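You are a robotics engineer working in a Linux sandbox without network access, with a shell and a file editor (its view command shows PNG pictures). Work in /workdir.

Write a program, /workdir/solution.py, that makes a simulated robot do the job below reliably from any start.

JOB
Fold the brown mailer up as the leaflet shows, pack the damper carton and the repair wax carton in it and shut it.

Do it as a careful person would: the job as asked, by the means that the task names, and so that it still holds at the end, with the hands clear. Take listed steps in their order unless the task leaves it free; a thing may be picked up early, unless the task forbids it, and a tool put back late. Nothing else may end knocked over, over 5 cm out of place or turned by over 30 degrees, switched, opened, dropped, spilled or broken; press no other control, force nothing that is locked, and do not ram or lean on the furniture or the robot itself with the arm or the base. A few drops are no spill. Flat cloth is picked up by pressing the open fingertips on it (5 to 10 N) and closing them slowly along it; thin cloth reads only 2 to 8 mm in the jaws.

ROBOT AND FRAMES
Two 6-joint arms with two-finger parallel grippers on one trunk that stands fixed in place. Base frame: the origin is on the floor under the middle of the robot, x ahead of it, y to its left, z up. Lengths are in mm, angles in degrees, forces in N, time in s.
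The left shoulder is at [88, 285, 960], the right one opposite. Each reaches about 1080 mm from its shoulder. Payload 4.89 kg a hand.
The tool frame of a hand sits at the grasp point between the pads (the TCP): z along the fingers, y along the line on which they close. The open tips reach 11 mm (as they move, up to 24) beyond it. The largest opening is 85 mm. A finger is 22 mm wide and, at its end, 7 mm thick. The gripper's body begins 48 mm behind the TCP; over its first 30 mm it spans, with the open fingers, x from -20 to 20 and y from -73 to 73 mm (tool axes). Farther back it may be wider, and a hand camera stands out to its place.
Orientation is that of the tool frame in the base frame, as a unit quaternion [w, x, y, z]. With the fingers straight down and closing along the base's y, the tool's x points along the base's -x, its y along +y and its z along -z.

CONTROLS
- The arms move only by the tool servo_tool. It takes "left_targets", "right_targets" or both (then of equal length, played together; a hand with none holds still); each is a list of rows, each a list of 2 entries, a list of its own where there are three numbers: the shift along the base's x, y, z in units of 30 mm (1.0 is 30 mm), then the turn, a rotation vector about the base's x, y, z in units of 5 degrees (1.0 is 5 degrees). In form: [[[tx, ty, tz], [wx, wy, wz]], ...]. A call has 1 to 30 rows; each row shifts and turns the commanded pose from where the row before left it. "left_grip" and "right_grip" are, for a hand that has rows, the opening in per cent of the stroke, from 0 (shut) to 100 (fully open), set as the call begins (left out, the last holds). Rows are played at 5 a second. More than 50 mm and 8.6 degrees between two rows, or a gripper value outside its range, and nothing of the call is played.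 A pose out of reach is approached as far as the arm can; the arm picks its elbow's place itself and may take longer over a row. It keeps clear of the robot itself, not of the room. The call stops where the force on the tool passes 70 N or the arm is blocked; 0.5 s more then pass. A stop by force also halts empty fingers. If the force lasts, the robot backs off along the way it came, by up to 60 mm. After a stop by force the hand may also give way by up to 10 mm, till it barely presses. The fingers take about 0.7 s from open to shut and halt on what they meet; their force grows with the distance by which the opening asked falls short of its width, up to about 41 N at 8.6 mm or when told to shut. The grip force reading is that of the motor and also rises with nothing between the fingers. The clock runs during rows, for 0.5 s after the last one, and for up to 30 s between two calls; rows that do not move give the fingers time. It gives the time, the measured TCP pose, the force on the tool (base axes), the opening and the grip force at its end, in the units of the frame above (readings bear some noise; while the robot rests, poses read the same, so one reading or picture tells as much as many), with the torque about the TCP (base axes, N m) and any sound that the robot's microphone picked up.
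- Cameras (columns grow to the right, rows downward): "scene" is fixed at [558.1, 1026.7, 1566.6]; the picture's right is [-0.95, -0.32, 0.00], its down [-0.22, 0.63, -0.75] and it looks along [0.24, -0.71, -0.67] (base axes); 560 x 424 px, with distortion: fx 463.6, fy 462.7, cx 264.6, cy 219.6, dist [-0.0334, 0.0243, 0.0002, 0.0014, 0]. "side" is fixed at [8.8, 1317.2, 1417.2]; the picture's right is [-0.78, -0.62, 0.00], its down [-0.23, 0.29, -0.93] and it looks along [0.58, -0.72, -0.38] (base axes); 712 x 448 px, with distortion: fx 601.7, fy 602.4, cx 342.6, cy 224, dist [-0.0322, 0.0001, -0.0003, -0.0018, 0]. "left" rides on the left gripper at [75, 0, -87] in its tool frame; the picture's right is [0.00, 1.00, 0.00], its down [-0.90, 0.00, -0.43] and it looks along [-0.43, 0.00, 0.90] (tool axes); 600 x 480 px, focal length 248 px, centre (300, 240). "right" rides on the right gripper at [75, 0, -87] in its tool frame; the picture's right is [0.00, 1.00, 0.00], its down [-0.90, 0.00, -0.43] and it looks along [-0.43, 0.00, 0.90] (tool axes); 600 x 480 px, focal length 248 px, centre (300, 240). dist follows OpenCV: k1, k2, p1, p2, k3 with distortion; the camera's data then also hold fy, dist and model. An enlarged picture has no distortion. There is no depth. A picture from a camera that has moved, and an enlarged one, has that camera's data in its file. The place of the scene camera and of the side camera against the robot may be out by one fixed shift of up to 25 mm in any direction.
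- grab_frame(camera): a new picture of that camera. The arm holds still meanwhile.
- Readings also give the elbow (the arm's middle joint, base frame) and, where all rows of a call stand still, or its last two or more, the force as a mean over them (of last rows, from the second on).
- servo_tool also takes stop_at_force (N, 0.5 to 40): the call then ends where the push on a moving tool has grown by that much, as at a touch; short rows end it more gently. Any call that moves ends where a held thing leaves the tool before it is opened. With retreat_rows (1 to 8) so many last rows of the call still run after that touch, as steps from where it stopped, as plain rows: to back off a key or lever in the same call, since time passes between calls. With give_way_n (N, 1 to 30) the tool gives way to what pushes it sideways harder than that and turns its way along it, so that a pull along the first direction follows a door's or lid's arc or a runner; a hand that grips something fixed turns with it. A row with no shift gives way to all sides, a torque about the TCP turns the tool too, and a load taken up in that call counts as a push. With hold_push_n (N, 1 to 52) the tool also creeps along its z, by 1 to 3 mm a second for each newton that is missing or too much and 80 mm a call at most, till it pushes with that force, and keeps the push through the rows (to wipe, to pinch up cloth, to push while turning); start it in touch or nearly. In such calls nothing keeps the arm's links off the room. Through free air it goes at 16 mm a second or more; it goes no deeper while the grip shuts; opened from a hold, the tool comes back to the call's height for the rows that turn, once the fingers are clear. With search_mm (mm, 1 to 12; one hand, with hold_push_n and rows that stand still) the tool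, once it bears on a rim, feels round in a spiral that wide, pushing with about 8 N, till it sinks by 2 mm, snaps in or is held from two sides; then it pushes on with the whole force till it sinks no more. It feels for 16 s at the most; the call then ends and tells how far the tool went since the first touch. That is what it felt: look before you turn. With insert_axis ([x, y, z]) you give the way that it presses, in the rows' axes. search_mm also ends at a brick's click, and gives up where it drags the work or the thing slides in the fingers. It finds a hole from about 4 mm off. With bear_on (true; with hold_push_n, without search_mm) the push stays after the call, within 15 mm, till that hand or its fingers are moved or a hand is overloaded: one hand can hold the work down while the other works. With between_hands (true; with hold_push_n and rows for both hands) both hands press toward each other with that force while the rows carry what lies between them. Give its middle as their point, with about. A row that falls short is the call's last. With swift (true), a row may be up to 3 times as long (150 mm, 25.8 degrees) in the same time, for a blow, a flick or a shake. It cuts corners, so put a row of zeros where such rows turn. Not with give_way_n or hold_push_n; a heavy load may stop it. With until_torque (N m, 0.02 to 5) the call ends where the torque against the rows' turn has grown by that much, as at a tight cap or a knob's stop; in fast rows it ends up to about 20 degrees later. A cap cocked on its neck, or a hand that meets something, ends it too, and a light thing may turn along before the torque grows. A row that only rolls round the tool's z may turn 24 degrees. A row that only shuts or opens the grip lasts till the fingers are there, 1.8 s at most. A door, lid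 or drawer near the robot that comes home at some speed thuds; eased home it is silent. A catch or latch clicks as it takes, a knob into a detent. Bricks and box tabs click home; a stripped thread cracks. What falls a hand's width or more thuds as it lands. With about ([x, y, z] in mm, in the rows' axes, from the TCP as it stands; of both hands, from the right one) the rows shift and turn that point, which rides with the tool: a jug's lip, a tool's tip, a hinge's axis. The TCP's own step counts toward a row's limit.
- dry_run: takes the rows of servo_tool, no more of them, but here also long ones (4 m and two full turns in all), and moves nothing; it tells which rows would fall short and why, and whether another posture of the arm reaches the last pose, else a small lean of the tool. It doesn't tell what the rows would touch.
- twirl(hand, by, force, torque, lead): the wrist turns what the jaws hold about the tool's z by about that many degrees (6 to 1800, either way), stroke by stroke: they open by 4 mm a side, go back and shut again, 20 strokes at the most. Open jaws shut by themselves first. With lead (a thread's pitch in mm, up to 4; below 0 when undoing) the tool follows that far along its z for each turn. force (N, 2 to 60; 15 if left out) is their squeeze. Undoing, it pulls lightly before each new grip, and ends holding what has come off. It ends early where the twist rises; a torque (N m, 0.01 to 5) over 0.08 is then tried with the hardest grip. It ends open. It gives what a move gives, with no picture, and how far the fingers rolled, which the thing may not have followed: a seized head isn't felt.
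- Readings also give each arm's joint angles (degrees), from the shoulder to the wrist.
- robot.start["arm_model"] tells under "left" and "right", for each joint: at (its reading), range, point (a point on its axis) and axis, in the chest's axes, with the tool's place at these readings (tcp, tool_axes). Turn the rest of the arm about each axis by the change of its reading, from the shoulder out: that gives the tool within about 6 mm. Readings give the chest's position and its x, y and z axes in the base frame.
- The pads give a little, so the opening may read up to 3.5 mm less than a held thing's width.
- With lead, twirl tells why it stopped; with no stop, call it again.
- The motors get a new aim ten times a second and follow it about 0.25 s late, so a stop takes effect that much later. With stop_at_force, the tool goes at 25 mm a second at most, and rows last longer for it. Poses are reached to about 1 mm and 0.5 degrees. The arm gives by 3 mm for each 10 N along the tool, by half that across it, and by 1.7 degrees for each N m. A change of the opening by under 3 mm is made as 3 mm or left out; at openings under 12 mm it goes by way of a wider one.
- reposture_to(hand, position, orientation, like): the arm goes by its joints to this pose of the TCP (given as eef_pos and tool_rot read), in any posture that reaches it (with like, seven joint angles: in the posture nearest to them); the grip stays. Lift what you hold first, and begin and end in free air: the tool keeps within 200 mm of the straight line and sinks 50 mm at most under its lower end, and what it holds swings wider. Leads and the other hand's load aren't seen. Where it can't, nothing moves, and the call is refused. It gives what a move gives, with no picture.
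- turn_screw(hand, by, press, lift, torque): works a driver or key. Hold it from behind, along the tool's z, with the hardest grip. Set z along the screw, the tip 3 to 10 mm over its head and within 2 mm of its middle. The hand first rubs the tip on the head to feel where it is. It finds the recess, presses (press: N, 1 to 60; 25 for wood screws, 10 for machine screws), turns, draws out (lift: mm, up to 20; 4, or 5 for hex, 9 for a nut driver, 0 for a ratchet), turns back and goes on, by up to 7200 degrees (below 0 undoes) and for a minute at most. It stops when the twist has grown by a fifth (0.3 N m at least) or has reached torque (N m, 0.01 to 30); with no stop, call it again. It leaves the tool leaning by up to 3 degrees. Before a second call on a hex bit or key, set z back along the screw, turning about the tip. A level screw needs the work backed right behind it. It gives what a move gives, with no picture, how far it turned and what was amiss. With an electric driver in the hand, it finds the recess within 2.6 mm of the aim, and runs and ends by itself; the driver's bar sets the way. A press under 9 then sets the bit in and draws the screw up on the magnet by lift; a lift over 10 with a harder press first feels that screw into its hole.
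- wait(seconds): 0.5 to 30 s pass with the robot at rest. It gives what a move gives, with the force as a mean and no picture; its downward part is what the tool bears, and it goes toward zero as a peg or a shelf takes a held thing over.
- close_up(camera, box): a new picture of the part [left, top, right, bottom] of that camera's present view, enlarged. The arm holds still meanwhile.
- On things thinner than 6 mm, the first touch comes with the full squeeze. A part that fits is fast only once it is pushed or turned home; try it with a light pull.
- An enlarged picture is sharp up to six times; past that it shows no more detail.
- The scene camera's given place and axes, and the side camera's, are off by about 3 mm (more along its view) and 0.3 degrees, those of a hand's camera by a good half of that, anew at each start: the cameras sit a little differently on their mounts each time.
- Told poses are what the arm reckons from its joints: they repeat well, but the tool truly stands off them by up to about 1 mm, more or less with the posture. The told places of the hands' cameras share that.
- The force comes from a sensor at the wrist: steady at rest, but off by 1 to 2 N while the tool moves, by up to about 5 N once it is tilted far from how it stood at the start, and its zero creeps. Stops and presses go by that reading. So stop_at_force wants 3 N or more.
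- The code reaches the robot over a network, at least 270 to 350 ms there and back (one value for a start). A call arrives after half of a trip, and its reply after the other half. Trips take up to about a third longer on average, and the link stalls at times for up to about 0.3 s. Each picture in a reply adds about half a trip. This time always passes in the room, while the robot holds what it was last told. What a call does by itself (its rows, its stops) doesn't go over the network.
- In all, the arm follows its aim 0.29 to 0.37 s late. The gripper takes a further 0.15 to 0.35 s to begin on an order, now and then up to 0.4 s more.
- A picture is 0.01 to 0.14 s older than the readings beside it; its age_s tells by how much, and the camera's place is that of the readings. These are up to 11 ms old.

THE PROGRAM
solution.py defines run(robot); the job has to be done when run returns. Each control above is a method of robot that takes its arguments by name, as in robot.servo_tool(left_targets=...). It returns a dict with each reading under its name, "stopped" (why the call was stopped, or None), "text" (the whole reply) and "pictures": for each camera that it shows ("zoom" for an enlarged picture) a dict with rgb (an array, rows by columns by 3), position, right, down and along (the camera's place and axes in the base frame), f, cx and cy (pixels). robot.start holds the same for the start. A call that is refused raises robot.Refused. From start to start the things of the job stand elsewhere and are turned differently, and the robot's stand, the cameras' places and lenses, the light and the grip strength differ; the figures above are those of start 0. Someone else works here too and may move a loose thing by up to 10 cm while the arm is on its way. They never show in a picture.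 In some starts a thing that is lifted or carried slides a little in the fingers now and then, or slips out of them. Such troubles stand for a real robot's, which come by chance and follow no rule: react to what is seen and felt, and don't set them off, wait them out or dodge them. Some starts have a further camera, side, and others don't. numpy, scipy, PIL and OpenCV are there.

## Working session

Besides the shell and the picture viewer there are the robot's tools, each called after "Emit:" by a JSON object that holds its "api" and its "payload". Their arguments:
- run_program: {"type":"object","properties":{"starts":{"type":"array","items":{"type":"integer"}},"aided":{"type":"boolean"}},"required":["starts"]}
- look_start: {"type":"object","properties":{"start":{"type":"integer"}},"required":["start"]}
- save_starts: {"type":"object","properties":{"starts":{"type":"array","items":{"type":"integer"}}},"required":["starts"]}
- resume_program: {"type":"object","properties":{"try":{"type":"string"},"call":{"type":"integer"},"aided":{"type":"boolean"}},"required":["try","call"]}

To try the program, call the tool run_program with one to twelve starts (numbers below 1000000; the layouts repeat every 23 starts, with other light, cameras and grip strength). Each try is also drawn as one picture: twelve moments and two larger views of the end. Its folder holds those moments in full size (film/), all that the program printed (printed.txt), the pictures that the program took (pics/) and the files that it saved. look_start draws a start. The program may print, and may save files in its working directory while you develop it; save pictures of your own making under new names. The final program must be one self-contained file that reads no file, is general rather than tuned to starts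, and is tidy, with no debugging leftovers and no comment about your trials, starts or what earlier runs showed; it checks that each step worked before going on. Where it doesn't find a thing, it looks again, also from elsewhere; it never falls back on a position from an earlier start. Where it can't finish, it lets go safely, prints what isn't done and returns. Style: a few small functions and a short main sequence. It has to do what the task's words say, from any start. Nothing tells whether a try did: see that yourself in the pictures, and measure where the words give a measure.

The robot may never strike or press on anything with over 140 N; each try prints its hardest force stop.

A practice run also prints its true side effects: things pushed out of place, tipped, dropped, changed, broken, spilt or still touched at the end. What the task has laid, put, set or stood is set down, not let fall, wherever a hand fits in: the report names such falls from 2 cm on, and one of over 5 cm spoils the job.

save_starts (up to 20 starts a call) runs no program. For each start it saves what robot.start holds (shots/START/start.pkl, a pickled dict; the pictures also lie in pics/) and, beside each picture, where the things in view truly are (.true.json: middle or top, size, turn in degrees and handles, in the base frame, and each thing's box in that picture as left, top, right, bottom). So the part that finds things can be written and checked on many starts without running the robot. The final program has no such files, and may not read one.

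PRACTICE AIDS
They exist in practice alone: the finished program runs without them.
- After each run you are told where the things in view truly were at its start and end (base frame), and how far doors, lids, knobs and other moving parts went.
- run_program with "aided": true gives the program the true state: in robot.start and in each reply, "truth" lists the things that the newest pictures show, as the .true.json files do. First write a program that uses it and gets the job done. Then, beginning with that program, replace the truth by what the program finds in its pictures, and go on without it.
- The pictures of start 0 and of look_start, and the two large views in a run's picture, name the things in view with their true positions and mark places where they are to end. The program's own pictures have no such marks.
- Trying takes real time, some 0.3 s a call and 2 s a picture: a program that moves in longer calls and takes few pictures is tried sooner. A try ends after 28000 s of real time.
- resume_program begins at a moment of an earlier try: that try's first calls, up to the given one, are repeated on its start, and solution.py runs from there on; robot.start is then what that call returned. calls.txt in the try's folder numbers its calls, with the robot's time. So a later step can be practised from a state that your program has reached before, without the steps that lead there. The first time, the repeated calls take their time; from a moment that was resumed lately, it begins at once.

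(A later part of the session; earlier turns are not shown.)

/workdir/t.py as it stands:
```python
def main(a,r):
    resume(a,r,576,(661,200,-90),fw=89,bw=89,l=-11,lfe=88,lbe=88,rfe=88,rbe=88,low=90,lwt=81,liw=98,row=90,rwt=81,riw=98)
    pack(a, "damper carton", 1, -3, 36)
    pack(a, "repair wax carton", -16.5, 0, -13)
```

```bash
cd /workdir && wc -l core.py sight.py steps.py flow.py dev.py t.py && cat core.py && cat flow.py
```

```text
  150 core.py
  207 sight.py
  347 steps.py
  380 flow.py
  114 dev.py
    4 t.py
 1202 total
import re

import numpy as np
import cv2
from scipy.spatial.transform import Rotation as Rot

LEFT, RIGHT = -1, 1
NAME = {LEFT: "left", RIGHT: "right"}
TABLE_Z = 740.0
CARD = 3.0
TIP = 24.0
UP = np.array([0.0, 0.0, 1.0])


def vec(*a):
    return np.array(a, float)


def cosd(a):
    return np.cos(np.radians(a))


def sind(a):
    return np.sin(np.radians(a))


def turn(axis, angle):
    return Rot.from_euler(axis, angle, degrees=True)


def attitude(lean=0, toward=0, cam=-90, side=RIGHT):
    """Fingers down, camera at azimuth cam, then the wrist leant toward an azimuth; mirrored for the left."""
    if side == LEFT:
        toward, cam = 180 - toward, 180 - cam
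    down = turn("z", cam) * turn("x", 180)
    return Rot.from_rotvec(vec(-sind(toward), cosd(toward), 0) * lean, degrees=True) * down


def tip_drop(width):
    """How far the fingertips draw back from their shut length at this opening."""
    return 57.2 - np.sqrt(57.5 ** 2 - (width / 2 - 5.7) ** 2)


def touching(point, normal, R):
    """Pose at which the shut fingertips' corner just meets the plane through point."""
    n = R.inv().apply(normal)
    return point + np.asarray(normal) * (11 * abs(n[0]) + 7.3 * abs(n[1]) - 2.5 * min(abs(n[0]), abs(n[2]))), R


class Snag(Exception):
    """A step went wrong in a way that another try may mend."""


class Arms:
    """Both arms, moved by fingertip poses that are given in a work frame."""

    def __init__(self, robot):
        self.robot, self.last = robot, robot.start
        self.aim = {h: self.measured(h) for h in NAME}
        self.holding, self.anchor, self.clicks = set(), LEFT, 0
        self.set_frame(0, 0, 0)

    def measured(self, h):
        w, x, y, z = self.last[NAME[h] + "_tool_rot"]
        R = Rot.from_quat([x, y, z, w])
        return np.array(self.last[NAME[h] + "_eef_pos"]) + R.apply(UP * TIP), R

    def set_frame(self, x, y, yaw):
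        self.origin, self.axes = vec(x, y, TABLE_Z), turn("z", yaw)

    def local(self, pose):
        return self.axes.inv().apply(pose[0] - self.origin), self.axes.inv() * pose[1]

    def at(self, h):
        return self.local(self.measured(h))[0]

    def width(self, h):
        return self.last[NAME[h] + "_width"]

    def shifted(self, h, *by):
        p, R = self.local(self.aim[h])
        return p + by, R

    def _divide(self, paths, step, angle):
        """Fill in poses between the waypoints, so that no row is longer than step and angle."""
        out = {h: [self.local(self.aim[h])] for h in paths}
        for k in range(max(map(len, paths.values()))):
            legs = {}
            for h, way in paths.items():
                (p0, R0), (p1, R1) = out[h][-1], way[min(k, len(way) - 1)]
                legs[h] = p0, R0, p1 - p0, (R1 * R0.inv()).as_rotvec(degrees=True)
            n = max(max(np.linalg.norm(d) / step, np.linalg.norm(w) / angle, 1) for _, _, d, w in legs.values())
            for t in np.linspace(0, 1, int(np.ceil(n - 1e-6)) + 1)[1:]:
                for h, (p, R, d, w) in legs.items():
                    out[h].append((p + d * t, Rot.from_rotvec(w * t, degrees=True) * R))
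        return {h: way[1:] for h, way in out.items()}

    def _row(self, h, pose):
        p0, R0 = self.aim[h]
        p1, R1 = self.aim[h] = self.origin + self.axes.apply(pose[0]), self.axes * pose[1]
        shift = p1 - R1.apply(UP * TIP) - p0 + R0.apply(UP * TIP)
        return [list(shift / 30), list((R1 * R0.inv()).as_rotvec(degrees=True) / 5)]

    def move(self, paths, grips=None, step=40, angle=8, **options):
        """Play waypoints {hand: pose or [poses]}; grips are openings in mm. Tells whether a touch ended it."""
        paths = {h: way if isinstance(way, list) else [way] for h, way in paths.items()}
        if "insert_axis" in options:
            options["insert_axis"] = list(self.axes.apply(options["insert_axis"]))
        options.update({NAME[h] + "_grip": min(100.0, w / 0.85) for h, w in (grips or {}).items()})
        while any(paths.values()):
            paths = self._divide(paths, step, angle)
            rows = {NAME[h] + "_targets": [self._row(h, p) for p in way[:30]] for h, way in paths.items()}
            self.last = self.robot.servo_tool(**rows, **options)
            self.clicks += (self.last.get("heard") or "").count("click")
            stop, played = self.last["stopped"] or "", 30
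            for h in paths:
                self._resync(h, bool(stop) or "hold_push_n" in options)
            if "left the tool" in stop and self.holding.isdisjoint(paths):
                played = int(re.search(r"row (\d+)", self.last["text"]).group(1)) - 1
            elif stop and ("stop_at_force" not in options or "left the tool" in stop):
                raise Snag(stop)
            elif stop:
                return True
            paths = {h: way[played:] for h, way in paths.items()}
        return False

    def _resync(self, h, lost):
        """Follow the servo's own aim, which a stop or a force-held push leaves elsewhere."""
        p, R = self.measured(h)
        f = np.array(self.last[NAME[h] + "_force"])
        if lost:
            z, kept = R.apply(UP), (R * self.aim[h][1].inv()).magnitude() < 0.04
            self.aim[h] = p - 0.15 * (f + z * (f @ z)), self.aim[h][1] if kept else R
        elif np.linalg.norm(f) < 2.5 and np.linalg.norm(p - self.aim[h][0]) > 2.5:
            self.aim[h] = p, R

    def stay(self, h, rows, width=None, **options):
        for left in range(rows, 0, -30):
            self.move({h: [self.shifted(h, 0, 0, 0)] * min(left, 30)}, None if width is None else {h: width}, **options)

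    def bear_down(self, h, force):
        """Push down with this force, and keep it up while the other hand works."""
        self.anchor = h
        self.stay(h, 6, hold_push_n=force, bear_on=True, insert_axis=-UP)

    def press(self, h, force):
        """Lower the hand till it touches, then bear down."""
        if not self.move({h: self.shifted(h, 0, 0, -16)}, stop_at_force=4):
            raise Snag("nothing is under the hand")
        self.bear_down(h, force)


# Viewpoints are attitudes of a hand: lean, the way it leans, the way its camera stands out.
VIEWPOINTS = [(38, -25, -90), (24, -50, -90), (32, 0, 0), (32, 0, 180)]
OVERHEAD = (14, -45, -90)
WIDE, NEAR = [0, 0, 600, 450], [100, 0, 500, 300]


class Unfinished(Exception):
    """The job can't be taken further."""


class Worker(Arms):
    """The arms with their cameras, and what these have shown so far."""

    def __init__(self, robot):
        super().__init__(robot)
        self.cast = {h: colour_cast(robot.start["pictures"][NAME[h]]) for h in NAME}
        self.mount = {h: np.zeros(6) for h in NAME}
        self.mailer = self.edge = self.room = self.place = None

    def view(self, h, box=WIDE):
        return View(self.robot.close_up(camera=NAME[h], box=box)["pictures"]["zoom"], h, self.cast[h], self.mount[h])

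    def views(self, hands, thing, viewpoint, box=WIDE, distance=450):
        """Pictures of the table round this thing, each from the hand's own side."""
        self.set_frame(thing["x"], thing["y"], -90)
        poses = {h: attitude(*viewpoint, h) for h in hands}
        self.move({h: (R.apply([-75, 0, 111 - distance]), R) for h, R in poses.items()})
        return [self.view(h, box) for h in hands]


def where(state):
    return vec(state["x"], state["y"], state["yaw"])


def survey(a):
    """Find the flat blank, learn from it how the cameras sit on the hands, and map the table round it."""
    mounts = {(h, k): 0.8 if k < 3 else 0.07 for h in NAME for k in range(6)}
    for y in (150, 150, -100, 400):
        guess = {"x": 730, "y": y}
        guess = search(a.views(NAME, guess, VIEWPOINTS[0]), mailer_solids, "card", guess, range(-270, 90, 5))
        if 600 < guess["x"] < 880 and -150 < guess["y"] < 450:
            views = [view for k in (2, 1, 3, 0) for view in a.views(NAME, guess, VIEWPOINTS[k])]
            a.mailer, share = fit(views, mailer_solids, "card", guess, {**PLACE, **mounts})
            if share > 0.68:
                for h, k in mounts:
                    a.mount[h][k] = a.mailer.pop((h, k))
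                return map_table(a, views)
    raise Unfinished("the flat mailer isn't found")


def map_table(a, views):
    """Find the table's front edge, and how far each spot of the table is from any other thing."""
    plans = np.array([view.plan("table") for view in views])
    blank = cv2.dilate(footprint(mailer_solids(a.mailer)), np.ones((3, 3))) > 0
    begins = ((np.roll(plans, -1, 2) > 0.5) & (np.roll(plans, 1, 2) < -0.5) & ~blank).sum((0, 1)).argmax()
    a.edge = table_edge(views, GRID[0, begins, 0], a.mailer["y"])
    if not 450 < a.edge < a.mailer["x"]:
        raise Unfinished("the table's edge isn't found")
    free = ((plans > 0.5).sum(0) > (plans < -0.5).sum(0) / 2) | blank | (GRID[..., 0] < a.edge + 40)
    a.room = cv2.distanceTransform(cv2.medianBlur(np.uint8(free), 5), cv2.DIST_L2, 5) * CELL


def crowding(a, place, zone=None):
    """How close other things come to the mailer at this place, and to a zone (u, u, v, v) that a hand needs."""
    solids = mailer_solids({**a.mailer, **dict(zip(PLACE, place))})
    if zone:
        solids.append(slab(placing((*place[:2], 0), place[2]), [(u, v) for u in zone[:2] for v in zone[2:]], 0))
    return (footprint(solids) * np.maximum(30 - a.room, 0) ** 2).sum() / 50


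def choose_place(a, depth, y, zone, farthest=280):
    """A clear working place, square to the table's edge, this far from it and near y."""
    places = [vec(a.edge + depth, k, -90) for k in np.arange(140, max(farthest, 140) + 1, 5)]
    a.place = min(places, key=lambda place: crowding(a, place, zone) + abs(place[1] - y))


def plan_path(a):
    """Places through which the blank slides to its working place, as clear of other things as can be."""
    start = where(a.mailer)
    paths = [[*np.linspace(start, start + (dx, dy, 0), 3)[:2], *np.linspace(start + (dx, dy, 0), a.place, 10)]
             for dx in (0, -20, -40) for dy in (0, 30, -30, 60, -60, 90)]
    return min(paths, key=lambda path: sum(crowding(a, p) for p in path) + np.abs(path[2] - start).sum() / 5)


def locate(views, state, worked):
    """Fit the mailer's place, and the angles of the back wall, the lid and the creases just worked."""
    creases = [c for c in ("back", "lid", "back") if c in state] + list(worked)
    for crease in creases:
        state = {**state, crease: scan(views, state, crease)}
    fitted, share = fit(views, mailer_solids, "card", state, {**PLACE, **{name: 5 for name in PANELS if name in state}})
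    return {**state, **{k: fitted[k] for k in (*PLACE, *creases)}}, share


def look(a, worked=()):
    """Find the mailer again; worked gives the angles that were just aimed at. Gives the views."""
    guess = {**a.mailer, **dict(worked)}
    for viewpoint, least in zip(VIEWPOINTS[:3] + VIEWPOINTS[:1], (0.7, 0.65, 0.65, 0.5)):
        views = a.views([h for h in NAME if h not in a.holding], guess, viewpoint, NEAR)
        found = [locate(views, guess, worked)]
        if found[0][1] < 0.8:
            for state in (guess, a.mailer):
                moved = search(views, mailer_solids, "card", state, state["yaw"] + np.arange(-48, 49, 4))
                found += [locate(views, moved, worked), locate(views, state, worked)]
        state, share = max(found, key=lambda f: f[1])
        if share > least:
            a.mailer = state
            a.set_frame(*where(state))
            return views
    raise Unfinished("the mailer isn't seen in a shape that is known")


def back_off(a):
    """Set down and let go of what is held, and draw the hands up; the one that keeps the mailer down goes last."""
    held, a.holding = a.holding, set()
    for h in (-a.anchor, a.anchor):
        if a.width(h) > 1 and a.last[NAME[h] + "_grasp_force"] > 4:
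            if h in held and a.width(h) > 25:
                a.move({h: a.shifted(h, 0, 0, 10 - a.at(h)[2])}, stop_at_force=4)
            a.stay(h, 3, max(a.width(h) + 10, 35))
        a.move({h: a.shifted(h, 0, 0, max(200 - a.at(h)[2], 5))}, step=20, stop_at_force=30)


def ensure(a, what, done, act, *args, worked=()):
    """Do a step and look at what came of it, till it is as it should be."""
    for _ in range(4):
        if done():
            return
        try:
            act(a, *args)
        except Snag as snag:
            print(f"A snag, trying to {what}: {snag}")
            back_off(a)
        look(a, worked)
    if not done():
        raise Unfinished(f"could not {what}")


def bent(a, *least):
    """A test that the creases named stand at the angles given with them, or more."""
    return lambda: all(a.mailer.get(crease, 0) >= angle for crease, angle in least)


def shift_blank(a):
    path = plan_path(a)
    a.set_frame(*where(a.mailer))
    a.move({h: [cage_corner(h, 8, z) for z in (140, 22)] for h in NAME}, {h: 0 for h in NAME})
    seen, share = fit([a.view(h) for h in NAME], mailer_solids, "card", a.mailer, PLACE)
    if share < 0.3 or np.abs(where(seen) - where(a.mailer)).max() > 6:
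        raise Snag("the blank no longer lies where it did")
    slide_blank(a, path)
    a.mailer.update(zip(PLACE, a.place))


def in_place(a, *leeway):
    return lambda: all(np.abs(where(a.mailer) - a.place) < leeway)


def start_back_wall(a):
    ensure(a, "slide the blank to the table's edge", in_place(a, 6, 15, 4), shift_blank)
    lift_back_wall(a)


def raise_back_wall(a):
    ensure(a, "bend the back wall up", bent(a, ("back", 17)), start_back_wall, worked={"back": 30, "lid": 0})
    fold_back_wall(a, a.mailer["back"] + a.mailer["lid"])


def raise_front_wall(a):
    ensure(a, "slide the blank to the table's edge", in_place(a, 22, 60, 14), shift_blank)
    fold_front_wall(a)


def take_hold(a, h):
    """Pinch the front wall, and bring the mailer to its working place."""
    pinch_front_wall(a, h)
    carry(a, h, a.place)
    a.mailer.update(zip(PLACE, a.place), front=88)


def fold_ears(a, h):
    take_hold(a, -h)
    fold_ear(a, h, 1)
    fold_ear(a, h, -1)
    let_go(a, -h)


def raise_side(a, h):
    take_hold(a, -h)
    if h == LEFT:
        right_back_wall(a, h)
    lift_side(a, h)
    let_go(a, -h)


def lock_side(a, h):
    ensure(a, f"bend the {NAME[h]} wall up", bent(a, (("outer", h), 28)), raise_side, h, worked={("outer", h): 40})
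    take_hold(a, -h)
    if a.mailer.get(("top", h), 0) + a.mailer.get(("inner", h), 0) > 50:
        stand_curled_side(a, h, min(a.mailer["outer", h], 90))
    else:
        stand_side(a, h)
    tuck_side(a, h)
    press_side(a, h)
    let_go(a, -h)


def fold_up(a):
    choose_place(a, -EDGE_V, 200, (-215, -80, 230, 290))
    ensure(a, "fold the back wall", bent(a, ("back", 86)), raise_back_wall,
           worked={"back": 96, "lid": -12, "flap": 0, **{("back ear", h): -42 for h in NAME}})
    ensure(a, "fold the front wall", bent(a, ("front", 72)), raise_front_wall,
           worked={"front": 86, **{("front ear", h): -18 for h in NAME}})
    choose_place(a, 85, 180, (140, 235, 60, 130))
    for h in (RIGHT, LEFT):
        ears = [("back ear", h), ("front ear", h)]
        ensure(a, f"fold the {NAME[h]} ears", bent(a, *[(ear, 55) for ear in ears]), fold_ears, h, worked=dict.fromkeys(ears, 83))
    for h in (LEFT, RIGHT):
        a.clicks, shut = 0, bent(a, (("outer", h), 83), (("inner", h), 70))
        ensure(a, f"lock the {NAME[h]} wall", lambda: a.clicks >= 2 and shut(), lock_side, h,
               worked={("outer", h): 90, ("top", h): 81, ("inner", h): 98})


def find_carton(a, name, spot):
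    """Look for a carton at this spot, then all over the table, and measure it from above."""
    spots = [(a.edge + dx, y) for dx in (130, 280) for y in (-330, -170, -10, 150)]
    for x, y in [spot] + sorted(spots, key=lambda s: np.hypot(*np.subtract(s, spot))):
        carton = {"x": x, "y": y}
        for _ in range(2):
            aim, carton = carton, spot_carton(a.views([RIGHT], carton, OVERHEAD, distance=380), name, x, y, 300)
            if not carton or carton["x"] < a.edge:
                break
            if np.hypot(carton["x"] - aim["x"], carton["y"] - aim["y"]) < 80:
                return carton
    raise Unfinished(f"the {name} isn't found")


def confirm(views, carton):
    """Measure a carton afresh just before it is touched."""
    seen, share = fit(views, carton_solids, "other", carton, {**PLACE, "foot": 8})
    if share < 0.35 or np.abs(where(seen) - where(carton)).max() > 15:
        raise Snag("the carton no longer lies where it did")
    return seen


def make_room(a, carton):
    """Draw a carton to the nearest bare piece of table that leaves room for the fingers."""
    view = a.views([RIGHT], carton, OVERHEAD, distance=380)[0]
    confirm([view], carton)
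    view.kind["table"] += 2 * cv2.dilate(view.cover(carton_solids(carton)), np.ones((9, 9)))
    taken = view.plan("table") < 0.5

    def cost(shift):
        there = {**carton, "x": carton["x"] + shift[1], "y": carton["y"] - shift[0], "size": np.add(carton["size"], (20, 90, 0))}
        return (footprint(carton_solids(there)) * taken).sum() + np.linalg.norm(shift)
    drag(a, (0, 0), min([r * vec(cosd(t), sind(t)) for r in range(25, 130, 15) for t in range(0, 360, 20)], key=cost))


def approach(a, carton):
    """How the hand is turned and leant for a carton: within the arm's reach, and away from the mailer if it can be."""
    shoulder = np.subtract(a.robot.start["arm_model"]["right"]["point"][0][:2], where(carton)[:2])

    def cost(way):
        yaw, lean = way
        wrist = vec(cosd(yaw), sind(yaw)) * 266 * sind(lean)
        return max(np.linalg.norm(shoulder - wrist) - 875, 0) + lean + 12 * sind(yaw) + 4 * cosd(yaw)
    return min([(carton["yaw"] + flip, lean) for flip in (0, 180) for lean in range(16, 41, 4)], key=cost)


def pick(a, carton):
    """Take a carton lightly by its long sides and lift it. If that works, gives how far it will hang under the fingertips."""
    _, width, height = carton["size"]
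    carton["yaw"], lean = approach(a, carton)
    a.set_frame(*where(carton))
    a.move({RIGHT: [carton_grip(width, z, lean) for z in (240, 58)]}, {RIGHT: width + 24})
    seen = confirm([a.view(RIGHT)], carton)
    a.set_frame(*where(seen))
    foot = max(seen["foot"] + 2, 0)
    top, low = foot + height, foot + 3 + 11 * sind(lean)
    a.move({RIGHT: [carton_grip(width, z, lean) for z in (top + 8, low)]}, stop_at_force=5)
    if a.at(RIGHT)[2] < top - 6:
        a.stay(RIGHT, 4, width - 3)
    if not width - 2 < a.width(RIGHT) < width + 8:
        a.move({RIGHT: [a.shifted(RIGHT, 0, 0, z) for z in (0, 0, 0, 100)]}, {RIGHT: width + 24})
        return None
    a.holding.add(RIGHT)
    hang = low - foot + 55 * sind(lean)
    a.move({RIGHT: carton_grip(width, 40 + hang, lean)}, step=15)
    return hang


def move_box(a):
    take_hold(a, LEFT)
    let_go(a, LEFT)


def within_reach(a):
    ensure(a, "bring the mailer within reach", in_place(a, 12, 15, 7), move_box)


def put_in(a, carton, v, back):
    """Lower a carton into the mailer till its low end is at the floor, and let it settle."""
    width = carton["size"][1]
    hang = pick(a, carton)
    if hang is None:
        return make_room(a, carton)
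    a.set_frame(*where(a.mailer))
    p, R = carton_grip(width, 24, 0, v, back)
    a.move({RIGHT: (vec(235, v - 10, 40 + hang), R)}, step=30)
    look(a)
    within_reach(a)
    if a.width(RIGHT) < width - 2 or not a.holding:
        raise Snag("the carton is no longer held")
    a.move({RIGHT: [(vec(u, v - 10, 76 + hang), R) for u in (170, 0)] + [(p + [0, -2, 30], R)]}, step=25)
    a.move({RIGHT: (p, R)}, stop_at_force=6)
    if a.at(RIGHT)[2] > 50:
        raise Snag("the carton doesn't go in")
    a.holding.clear()
    a.stay(RIGHT, 3, width + 5)
    a.move({RIGHT: [(p + UP * 40, R), (p + [0, -15, 110], R)]}, step=20)


def pack(a, name, v, back, rest):
    """Put a carton in at v, and draw it to v = rest if it doesn't lie about there, clear of the wings' and the flap's way."""
    spot = a.edge + 180, -170
    for _ in range(14):
        within_reach(a)
        carton = spot_carton(look(a), name, *where(a.mailer)[:2], 60) or find_carton(a, name, spot)
        a.set_frame(*where(a.mailer))
        corners = a.axes.inv().apply(carton_solids(carton)[0] - a.origin)
        low, middle, high = corners.min(0), corners.mean(0), corners.max(0)
        if np.all(low[:2] > (-77, max(rest - 36, -49))) and np.all(high < (77, 65, 55)):
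            return
        try:
            if np.all(np.abs(middle[:2]) < (100, 62)):
                steady(a, LEFT)
                drag(a, middle[:2], (0, rest))
                withdraw(a, LEFT)
            else:
                spot = where(carton)[:2]
                put_in(a, carton, v, back)
        except Snag as snag:
            print(f"A snag, trying to pack the {name}: {snag}")
            spot = a.measured(RIGHT)[0][:2]
            back_off(a)
    raise Unfinished(f"could not pack the {name}")


def steadied(a, h, act, *args):
    """Work on the lid while this hand holds the mailer down."""
    ensure(a, "bring the mailer back", in_place(a, 30, 30, 15), move_box)
    steady(a, h)
    act(a, *args, a.mailer["back"] + a.mailer["lid"] - 90)
    withdraw(a, h)


def fill_up(a):
    choose_place(a, 85, 180, (96, 200, -57, 130), farthest=815 - a.edge)
    pack(a, "damper carton", 1, -3, 36)
    pack(a, "repair wax carton", -16.5, 0, -13)


def shut(a):
    for h in (RIGHT, LEFT):
        ensure(a, f"fold the {NAME[h]} wing", bent(a, (("wing", h), 78)), steadied, -h, fold_wing, h, worked={("wing", h): 90})
    ensure(a, "fold the tuck flap", bent(a, ("flap", 58)), steadied, RIGHT, fold_flap, worked={"flap": 72})
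    ensure(a, "shut the lid", bent(a, ("lid", 79)), steadied, RIGHT, shut_lid, worked={"lid": 91, "flap": 88})


def run(robot):
    a = Worker(robot)
    try:
        survey(a)
        fold_up(a)
        fill_up(a)
        shut(a)
    except (Unfinished, Snag, robot.Refused) as why:
        print(f"The mailer is not folded, packed and shut: {why}")
        back_off(a)
```

```bash
cd /workdir && cat steps.py
```

```text
# Places below are in the mailer's frame: u to the right, v toward the lid, z up from the table.
HINGE_V = 56.5
EDGE_V = -50.0


def hold(a, h, spot, R, width, force):
    """Pin the blank to the table with the fingertips at this spot."""
    p = touching(vec(*spot, CARD), UP, R)[0] + R.apply(UP) * tip_drop(width)
    a.move({h: [(p + UP * 90, R), (p + UP * 7, R)]}, {h: width})
    a.press(h, force)


def cage_corner(h, gap, z):
    """Fingertips in a corner of the blank's outline; those of the two hands lie diagonally opposite."""
    return vec(h * (149.3 + gap), -h * (68.5 + gap), z), attitude()


def slide_blank(a, path):
    """Set the fingertips down in their corners and slide the blank between them along the path."""
    level = {}
    for h in NAME:
        a.move({h: [cage_corner(h, 8, 7), cage_corner(h, 8, -5)]}, stop_at_force=4)
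        level[h] = max(a.at(h)[2], -1) - 1.3

    def pose(h, x, y, yaw):
        p, R = cage_corner(h, 0.7, level[h])
        return a.local((vec(x, y, TABLE_Z) + turn("z", yaw).apply(p), turn("z", yaw) * R))
    a.move({h: [pose(h, *place) for place in path] for h in NAME}, step=9, angle=2.5)
    a.set_frame(*path[-1])
    a.move({h: [cage_corner(h, 4, z) for z in (2, 80)] for h in NAME}, step=25)


def steps(first, last, by=9):
    return np.linspace(first, last, int(abs(last - first) // by) + 2)


def back_arc(first, last, r):
    def pose(t):
        away = np.interp(t, [40, 80], [-3, 18])
        n = vec(0, sind(t), -cosd(t))
        spot = vec(-50, HINGE_V + r * cosd(t), CARD / 2 + r * sind(t))
        return touching(spot + n * CARD / 2, n, attitude(50, away, away - 90, LEFT))
    return [pose(t) for t in steps(first, last)]


def on_wall(h, end, angle, r, R):
    """Fingertips on the outside of the front (end -1) or back (end 1) wall, r from its hinge."""
    n = vec(0, end * sind(angle), -cosd(angle))
    return touching(vec(h * 32, end * (HINGE_V + r * cosd(angle)), CARD / 2 + r * sind(angle)) + n * CARD / 2, n, R)


def crease(a, h, end, R, force, seconds):
    """Press the folded-over wall down, so that it springs back no further than upright."""
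    a.move({h: on_wall(h, end, 136, 55, R)}, step=10)
    a.stay(h, 5 * seconds, hold_push_n=force, insert_axis=vec(0, -end * 0.45, -0.89))
    a.move({h: on_wall(h, end, 125, 54, R)}, step=8)


def finger_under_lid(angle):
    """Poses from above and beside the tuck flap to just under its edge, with the lid at this angle."""
    p, R = back_arc(angle, angle, 188)[0]
    return [(p + [-56, 0, 90], R), (p + [-56, 0, 0], R), (p + [-8, 0, 0], R)]


def lift_back_wall(a):
    """Rock the blank on the table's edge, so that a finger gets under the lid and bends the back wall up."""
    way = finger_under_lid(5)
    a.move({LEFT: way[:2]}, {LEFT: 0})
    hold(a, RIGHT, (20, -38), attitude(0, 0, 0), 85, force=12)
    p, R = level = a.local(a.aim[RIGHT])
    edge, tip = vec(0, EDGE_V, 0), turn("x", 17)
    a.move({RIGHT: (edge + tip.apply(p - edge), tip * R)}, angle=2.5)
    a.move({LEFT: way[2]}, step=20, stop_at_force=8)
    a.move({RIGHT: level}, angle=2.5)
    a.bear_down(RIGHT, 22)
    a.move({LEFT: back_arc(13, 66, 188) + back_arc(66, 66, 188) * 2 + back_arc(66, 14, 188)}, step=25)
    a.move({LEFT: finger_under_lid(14)[1::-1]})
    a.move({RIGHT: a.shifted(RIGHT, 0, -20, 70)})


def fold_back_wall(a, angle):
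    """Swing the back wall over from the angle at which it stands, and crease it."""
    first = max(angle - 20, 5)
    hold(a, RIGHT, (20, -18), attitude(62, -90), 65, force=28)
    a.move({LEFT: finger_under_lid(first)}, {LEFT: 0}, step=25)
    a.move({LEFT: back_arc(first + 8, 100, 188) + back_arc(100, 134, 108)}, step=25)
    crease(a, LEFT, 1, attitude(25, 30, -60, LEFT), 24, 12)
    a.move({LEFT: back_arc(125, 60, 70)}, step=12)
    a.move({LEFT: a.shifted(LEFT, -140, 30, 50)})
    a.move({RIGHT: a.shifted(RIGHT, 0, -30, 60)})


def front_arc(first, last):
    return [on_wall(RIGHT, -1, t, 48, attitude(55, -90)) for t in steps(first, last)]


def fold_front_wall(a):
    """Lift the front wall where it overhangs the table and swing it over."""
    R = front_arc(40, 40)[0][1]
    pin = attitude(20, -30, -90, LEFT)
    a.move({LEFT: [(vec(-220, -10, 150), pin), (vec(-90, 0, 110), pin)], RIGHT: (vec(60, -150, 70), R)}, {LEFT: 0, RIGHT: 0})
    hold(a, LEFT, (-62, 16), pin, 0, force=32)
    a.move({RIGHT: [(vec(32, -150, 20), R), (vec(32, -140, -26), R), (vec(32, -104, -26), R)]}, step=25)
    a.move({RIGHT: front_arc(40, 134)}, step=10)
    crease(a, RIGHT, -1, attitude(35, -80), 16, 5)
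    a.move({RIGHT: front_arc(125, 55) + [(vec(32, -130, 100), R)]}, step=12)
    a.move({LEFT: a.shifted(LEFT, -20, -20, 110), RIGHT: (vec(200, -60, 130), attitude())})


def pinch_front_wall(a, h):
    """Take the front wall between the pads, which stands it upright and squares the mailer to the hand."""
    R = turn("x", 2) * attitude(25, 0, 0, h)
    spot = vec(h * 32, -HINGE_V - 1, 28)
    a.move({h: [(spot + [h * 70, -25, 110], R), (spot + [h * 15, -12, 50], R)]}, {h: 55})
    if a.move({h: (spot + [0, -12, 0], R)}, stop_at_force=8):
        raise Snag("a finger has met the mailer")
    a.move({h: [(spot + [0, -5, 0], R)] * 3}, {h: 20})
    a.move({h: [(spot, R)] * 4}, {h: 0})
    if not 1.5 < a.width(h) < 5:
        raise Snag("the front wall is not between the pads")
    a.holding.add(h)
    a.anchor = h


def let_go(a, h):
    a.holding.discard(h)
    a.stay(h, 3, 40)
    a.move({h: [a.shifted(h, h * 22, -5, 50), a.shifted(h, h * 110, -10, 110)]})


def carry(a, h, place):
    """Slide the mailer, held by this hand, to another place on the table."""
    pose = a.local(a.aim[h])
    a.set_frame(*place)
    a.move({h: pose}, step=12, angle=3)


def ear_arc(h, end, first, last):
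    """Fingertip poses round the hinge of an ear; end is -1 at the front wall and 1 at the back wall."""
    def pose(t):
        wall = 80 + 9 * cosd(t) if end > 0 else 88
        rise, inward = vec(0, end * cosd(wall), sind(wall)), vec(0, -end * sind(wall), cosd(wall))
        along, n = vec(h * cosd(t), 0, 0) + inward * sind(t), vec(h * sind(t), 0, 0) - inward * cosd(t)
        if end < 0:
            R = attitude(np.interp(t, [20, 110], [20, 10]), np.interp(t, [20, 110], [-70, 0]), -90, h)
        else:
            R = attitude(np.interp(t, [70, 130], [55, 25]), np.interp(t, [0, 70, 130], [5, -25, -60]), -90, h)
        return touching(vec(h * 90, end * HINGE_V, CARD / 2) + rise * 20 + along * 38 + n * CARD / 2, n, R)
    return [pose(t) for t in steps(first, last)]


def fold_ear(a, h, end):
    p, R = ear_arc(h, end, 0, 0)[0]
    p = p + ([-h * 14, 41, 0] if end > 0 else [-h * 4, -38, 0])
    way = [(vec(h * 215, -20, 110), R), (p + [h * 99, 0, 70], R), (p + [h * 44, 0, 20], R)] if end > 0 else [(p + UP * 75, R)]
    a.move({h: way + [(p, R)]}, {h: 0})
    a.move({h: ear_arc(h, end, 0, 164) + ear_arc(h, end, 164, 65)}, step=10)
    a.move({h: a.shifted(h, h * 25, -10, 70)})


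def right_back_wall(a, h):
    """Push the back wall upright again, while the other hand holds the front wall."""
    R = attitude(50, 25, -65, h)
    way = [(vec(h * 215, -20, 110), R), (vec(h * 215, 115, 90), R), (vec(h * 130, 115, 48), R),
           touching(vec(h * 75, 95, 48), vec(0, 1, 0), R)]
    a.move({h: way}, {h: 0})
    a.move({h: touching(vec(h * 75, 56, 48), vec(0, 1, 0), R)}, step=6)
    a.move({h: way[::-1]}, step=25)


def tilted(h, pitch, roll):
    """Fingers closing along u; the wrist leans toward the robot by pitch and outward by roll."""
    return turn("y", h * roll) * turn("x", pitch) * attitude()


def side_arc(h, first, last):
    """Fingertips under the front edge of the outer wall as it swings up."""
    def pose(t):
        n = vec(h * sind(t), 0, -cosd(t))
        spot = vec(h * (93 + 52 * cosd(t)), np.interp(t, [36, 55], [-46, -36]), CARD / 2 + 52 * sind(t))
        return touching(spot + n * (CARD / 2 + 5), n, tilted(h, 55, np.interp(t, [20, 80], [0, 25])))
    return [pose(t) for t in steps(first, last)]


def lift_side(a, h):
    """The holding hand tips the mailer, so that a finger gets under the side wall and bends it up."""
    p, R = level = a.local(a.aim[-h])
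    pivot, tip = vec(-h * 94, 0, 0), turn("y", -h * 14)
    under = tilted(h, 55, 0)
    a.move({h: [(vec(h * 170, -105, 100), under), (vec(h * 150, -85, 12), under)]}, {h: 0})
    a.move({-h: (pivot + tip.apply(p - pivot), tip * R)}, angle=2)
    a.move({h: (vec(h * 150, -46, 12), under)}, step=15, stop_at_force=5)
    a.move({-h: level}, angle=1.5, stop_at_force=10)
    a.move({h: side_arc(h, 36, 85) + side_arc(h, 85, 85) * 8 + side_arc(h, 85, 30)}, step=12)
    a.move({h: [(vec(h * 160, -90, 20), under), (vec(h * 170, -105, 100), under)]})


def astride(h, u, z, roll, fork=26):
    """The jaws over a side wall, with the outer fingertip at u, z and the wrist rolled outward."""
    R = tilted(h, 12, roll)
    return vec(h * u, -5, z) - turn("y", h * roll).apply([h * fork / 2, 0, 0]) + R.apply(UP) * tip_drop(fork), R


def stand_side(a, h):
    """Stand the straight side wall up, and push its upper half over with the inner finger."""
    R = side_arc(h, 30, 30)[0][1]
    a.move({h: [(vec(h * 170, -105, 100), R), (vec(h * 160, -90, 16), R)]}, {h: 0})
    top = [touching(vec(h * 96, v, 106), vec(h, 0, 0), tilted(h, pitch, 30)) for v, pitch in ((-30, 45), (-5, 12))]
    a.move({h: side_arc(h, 30, 90) + top}, step=12)
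    a.move({h: top[-1:] + [astride(h, u, z, 30) for u, z in ((108.5, 92), (102.5, 81), (100.5, 67), (96, 53))]}, {h: 26}, step=8)


def stand_curled_side(a, h, angle):
    """Stand a side wall up again that has sprung back with its upper half bent over."""
    def pose(t, r, gap=3):
        return astride(h, 93 + r * cosd(t) + gap * sind(t), r * sind(t) - gap * cosd(t), np.interp(t, [40, 90], [62, 30]))
    p, R = pose(angle, 85, 12)
    a.move({h: [(p + [h * 30, 0, 90], R), (p, R)]}, {h: 26})
    a.move({h: [pose(angle, 62, 9)] + [pose(t, 54) for t in steps(angle, 90)]}, step=8)


def tuck_side(a, h):
    """Roll the inner wall down between the jaws and pinch it, low down, up to the outer one."""
    a.move({h: [astride(h, 95.4, 46, 20), astride(h, 95.5, 34, 8), astride(h, 95.5, 24, 0)]}, step=8)
    for _ in range(4):
        a.move({h: [astride(h, 95.5, z, 0, 30) for z in (24, 24, 13)]}, {h: 30}, step=4)
        for width, fork in ((22, 22), (15, 15), (0, 11)):
            a.move({h: [astride(h, 95.3, 13, 0, fork)] * 6}, {h: width}, step=4)
        if a.width(h) > 12:
            a.move({h: [astride(h, 95.3, 13, roll, 16) for roll in (7, 7, 7, 0)]}, angle=2.5)
        if a.width(h) < 12:
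            return
    raise Snag("the inner wall doesn't come up to the outer one")


def press_side(a, h):
    """Press on the side wall's top, so that the tabs go into their slots."""
    a.stay(h, 3, 30)
    a.move({h: a.shifted(h, 0, 0, 71)})
    R = attitude(10, -90)
    a.move({h: [(vec(h * 88, 0, 80), R)] * 5}, {h: 0})
    a.move({h: [(vec(h * 88, 0, 62), R)] * 2}, step=3)
    a.move({h: [a.shifted(h, 0, 0, 20), a.shifted(h, h * 40, -30, 80)]})


def carton_grip(width, z, lean=0, v=0, back=0):
    """The jaws across a carton that lies along u; the wrist leans toward u, and toward v by back."""
    R = turn("x", -back) * attitude(lean, 0, 0)
    return vec(0, v, z) + R.apply(UP) * tip_drop(width), R


def drag(a, start, end):
    """Press lightly on a carton's top with the shut fingertips and draw it along."""
    first, last = [attitude(np.interp(p[1], [-35, 25], [0, 15]), -90) for p in (start, end)]
    a.move({RIGHT: [(vec(*start, z), first) for z in (170, 75)]}, {RIGHT: 0})
    if a.move({RIGHT: (vec(*start, 14), first)}, stop_at_force=3):
        a.stay(RIGHT, 3, hold_push_n=6, insert_axis=-UP)
        a.move({RIGHT: (vec(*end, a.at(RIGHT)[2]), last)}, step=3, hold_push_n=6, insert_axis=-UP)
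    a.move({RIGHT: [a.shifted(RIGHT, 0, 0, 15), a.shifted(RIGHT, 0, -10, 120)]}, step=25)


def steady(a, h):
    """Hold the mailer down by the outer edge of a side wall, clear of the lid."""
    R = attitude(20, 0, 0, h)
    p = vec(h * 96, -8, 66) + R.apply(UP) * tip_drop(70)
    a.move({h: [(p + [h * 70, 0, 70], R), (p + UP * 30, R), (p + UP * 7, R)]}, {h: 70})
    a.press(h, 18)


def withdraw(a, h):
    a.move({h: [a.shifted(h, 0, 0, 20), a.shifted(h, h * 110, -20, 70)]})


LID_HINGE = vec(0, HINGE_V, 64.5)
LID = 108.5


def on_lid(swing, pose):
    """A pose given for the upright lid, from its hinge, when the lid has swung forward by this angle."""
    return LID_HINGE + turn("x", swing).apply(pose[0]), turn("x", swing) * pose[1]


def flap_pose(swing, t, r=28):
    return on_lid(swing, (UP * LID + turn("x", t).apply([-20, 0, r]), turn("x", t) * attitude(0, 0, 0, LEFT)))


def fold_flap(a, swing):
    """Pinch the tuck flap from above and twist it over."""
    a.move({LEFT: [(vec(-150, 40, 250), attitude(10, 0, 0, LEFT)), flap_pose(swing, 0, 85), flap_pose(swing, 0)]}, {LEFT: 75})
    a.move({LEFT: [flap_pose(swing, 0)] * 3}, {LEFT: 0})
    twist = [flap_pose(np.interp(t, [50, 125], [swing, -42]), t) for t in steps(0, 125)]
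    a.move({LEFT: twist + twist[-1:] * 40 + [flap_pose(-25, 98), flap_pose(-12, 72)]}, angle=5)
    a.move({LEFT: [flap_pose(-12, 72)] * 2}, {LEFT: 30})
    a.move({LEFT: [flap_pose(-12, 72, 90), (vec(-60, -30, 260), attitude(20, -90, 0, LEFT))]})


def twist_wing(a, h, swing):
    """Pinch the wing and twist it forward, which breaks its crease in while the lid stays where it is."""
    def pose(t, out=0):
        spin = turn("z", -h * t)
        return on_lid(swing, (vec(h * 82, 0, 52 + out) + spin.apply([h * (26 + out), 0, 0]), spin * attitude(45, 0, 0, h)))
    a.move({h: [pose(0, 80), pose(0, 40), pose(0)]}, {h: 45})
    a.move({h: [pose(0)] * 3}, {h: 0})
    a.move({h: [pose(t) for t in steps(0, 85)] + [pose(85)] * 8 + [pose(45)]}, angle=6)
    a.move({h: [pose(45)] * 2}, {h: 30})
    a.move({h: [pose(45, 45), pose(0, 70)]})


def wing_pose(h, swing, u, v, fork):
    """The leading corner of the front finger's pad at u, v before the lid; the other finger is behind it."""
    R = attitude(45, 0, 0, h)
    return on_lid(swing, (vec(h * (u + 7.8), v + fork / 2, 44) + R.apply(UP) * tip_drop(fork), R))


def fold_wing(a, h, swing):
    """Sweep the wing on with one finger, then squeeze it against the lid."""
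    twist_wing(a, h, swing)
    arc = [(112, 35), (112, 10), (110, -10), (100, -25), (86, -33), (70, -34), (56, -30)]
    way = [wing_pose(h, swing, u, v, 50) for u, v in arc]
    clear = wing_pose(h, swing, 190, 35, 50)
    a.move({h: [(clear[0] + UP * 50, clear[1]), clear, way[0]]}, {h: 50})
    a.move({h: way[1:]}, step=8)
    a.move({h: [wing_pose(h, swing, 48, -22, 26)] * 2}, {h: 26}, step=4)
    a.move({h: [wing_pose(h, swing, 46, -14, 17)] * 20}, {h: 17}, step=4)
    a.move({h: [wing_pose(h, swing, 60, -38, 50), wing_pose(h, swing, 150, -38, 50)]}, {h: 50}, step=10)


def fork_pose(swing, below, lean, fork, gap=0):
    """The rear fingertip on the lid's outside, so far below the flap's crease; the wrist leans back from the lid."""
    R = turn("x", -lean) * attitude(0, 0, 0, LEFT)
    rear = vec(-12, CARD / 2 + gap, LID - below)
    return on_lid(swing, (rear + turn("x", -lean).apply([0, -fork / 2, 0]) + R.apply(UP) * tip_drop(fork), R))


def shut_lid(a, swing):
    """Take the lid and its flap in the open jaws, swing them down till the flap is in, and press the lid home."""
    a.move({LEFT: [fork_pose(swing, -70, 5, 44, 8), fork_pose(swing, -25, 5, 44, 8)]}, {LEFT: 44})
    a.move({LEFT: fork_pose(swing, 22, 5, 44, 6)}, step=5)
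    a.move({LEFT: [fork_pose(swing + 5, 26, 12, 34)] * 2}, {LEFT: 34}, step=4)
    a.move({LEFT: [fork_pose(t, 32, np.interp(t, [0, 25], [15, 30]), 34) for t in steps(swing + 8, 55, 6)]}, step=9)
    a.move({LEFT: [fork_pose(t, 32, 31, 34) for t in (60, 65, 70)]}, step=5)
    a.move({LEFT: [fork_pose(74, 24, 50, 34), fork_pose(78, 18, 70, 34)]}, step=5)
    a.move({LEFT: [fork_pose(84, 18, 76, 34)]}, step=5)
    a.move({LEFT: [fork_pose(93, 18, 84, 34)]}, step=4, stop_at_force=12)
    a.move({LEFT: [a.shifted(LEFT, 0, 0, 60), a.shifted(LEFT, -100, 0, 130)]})
```

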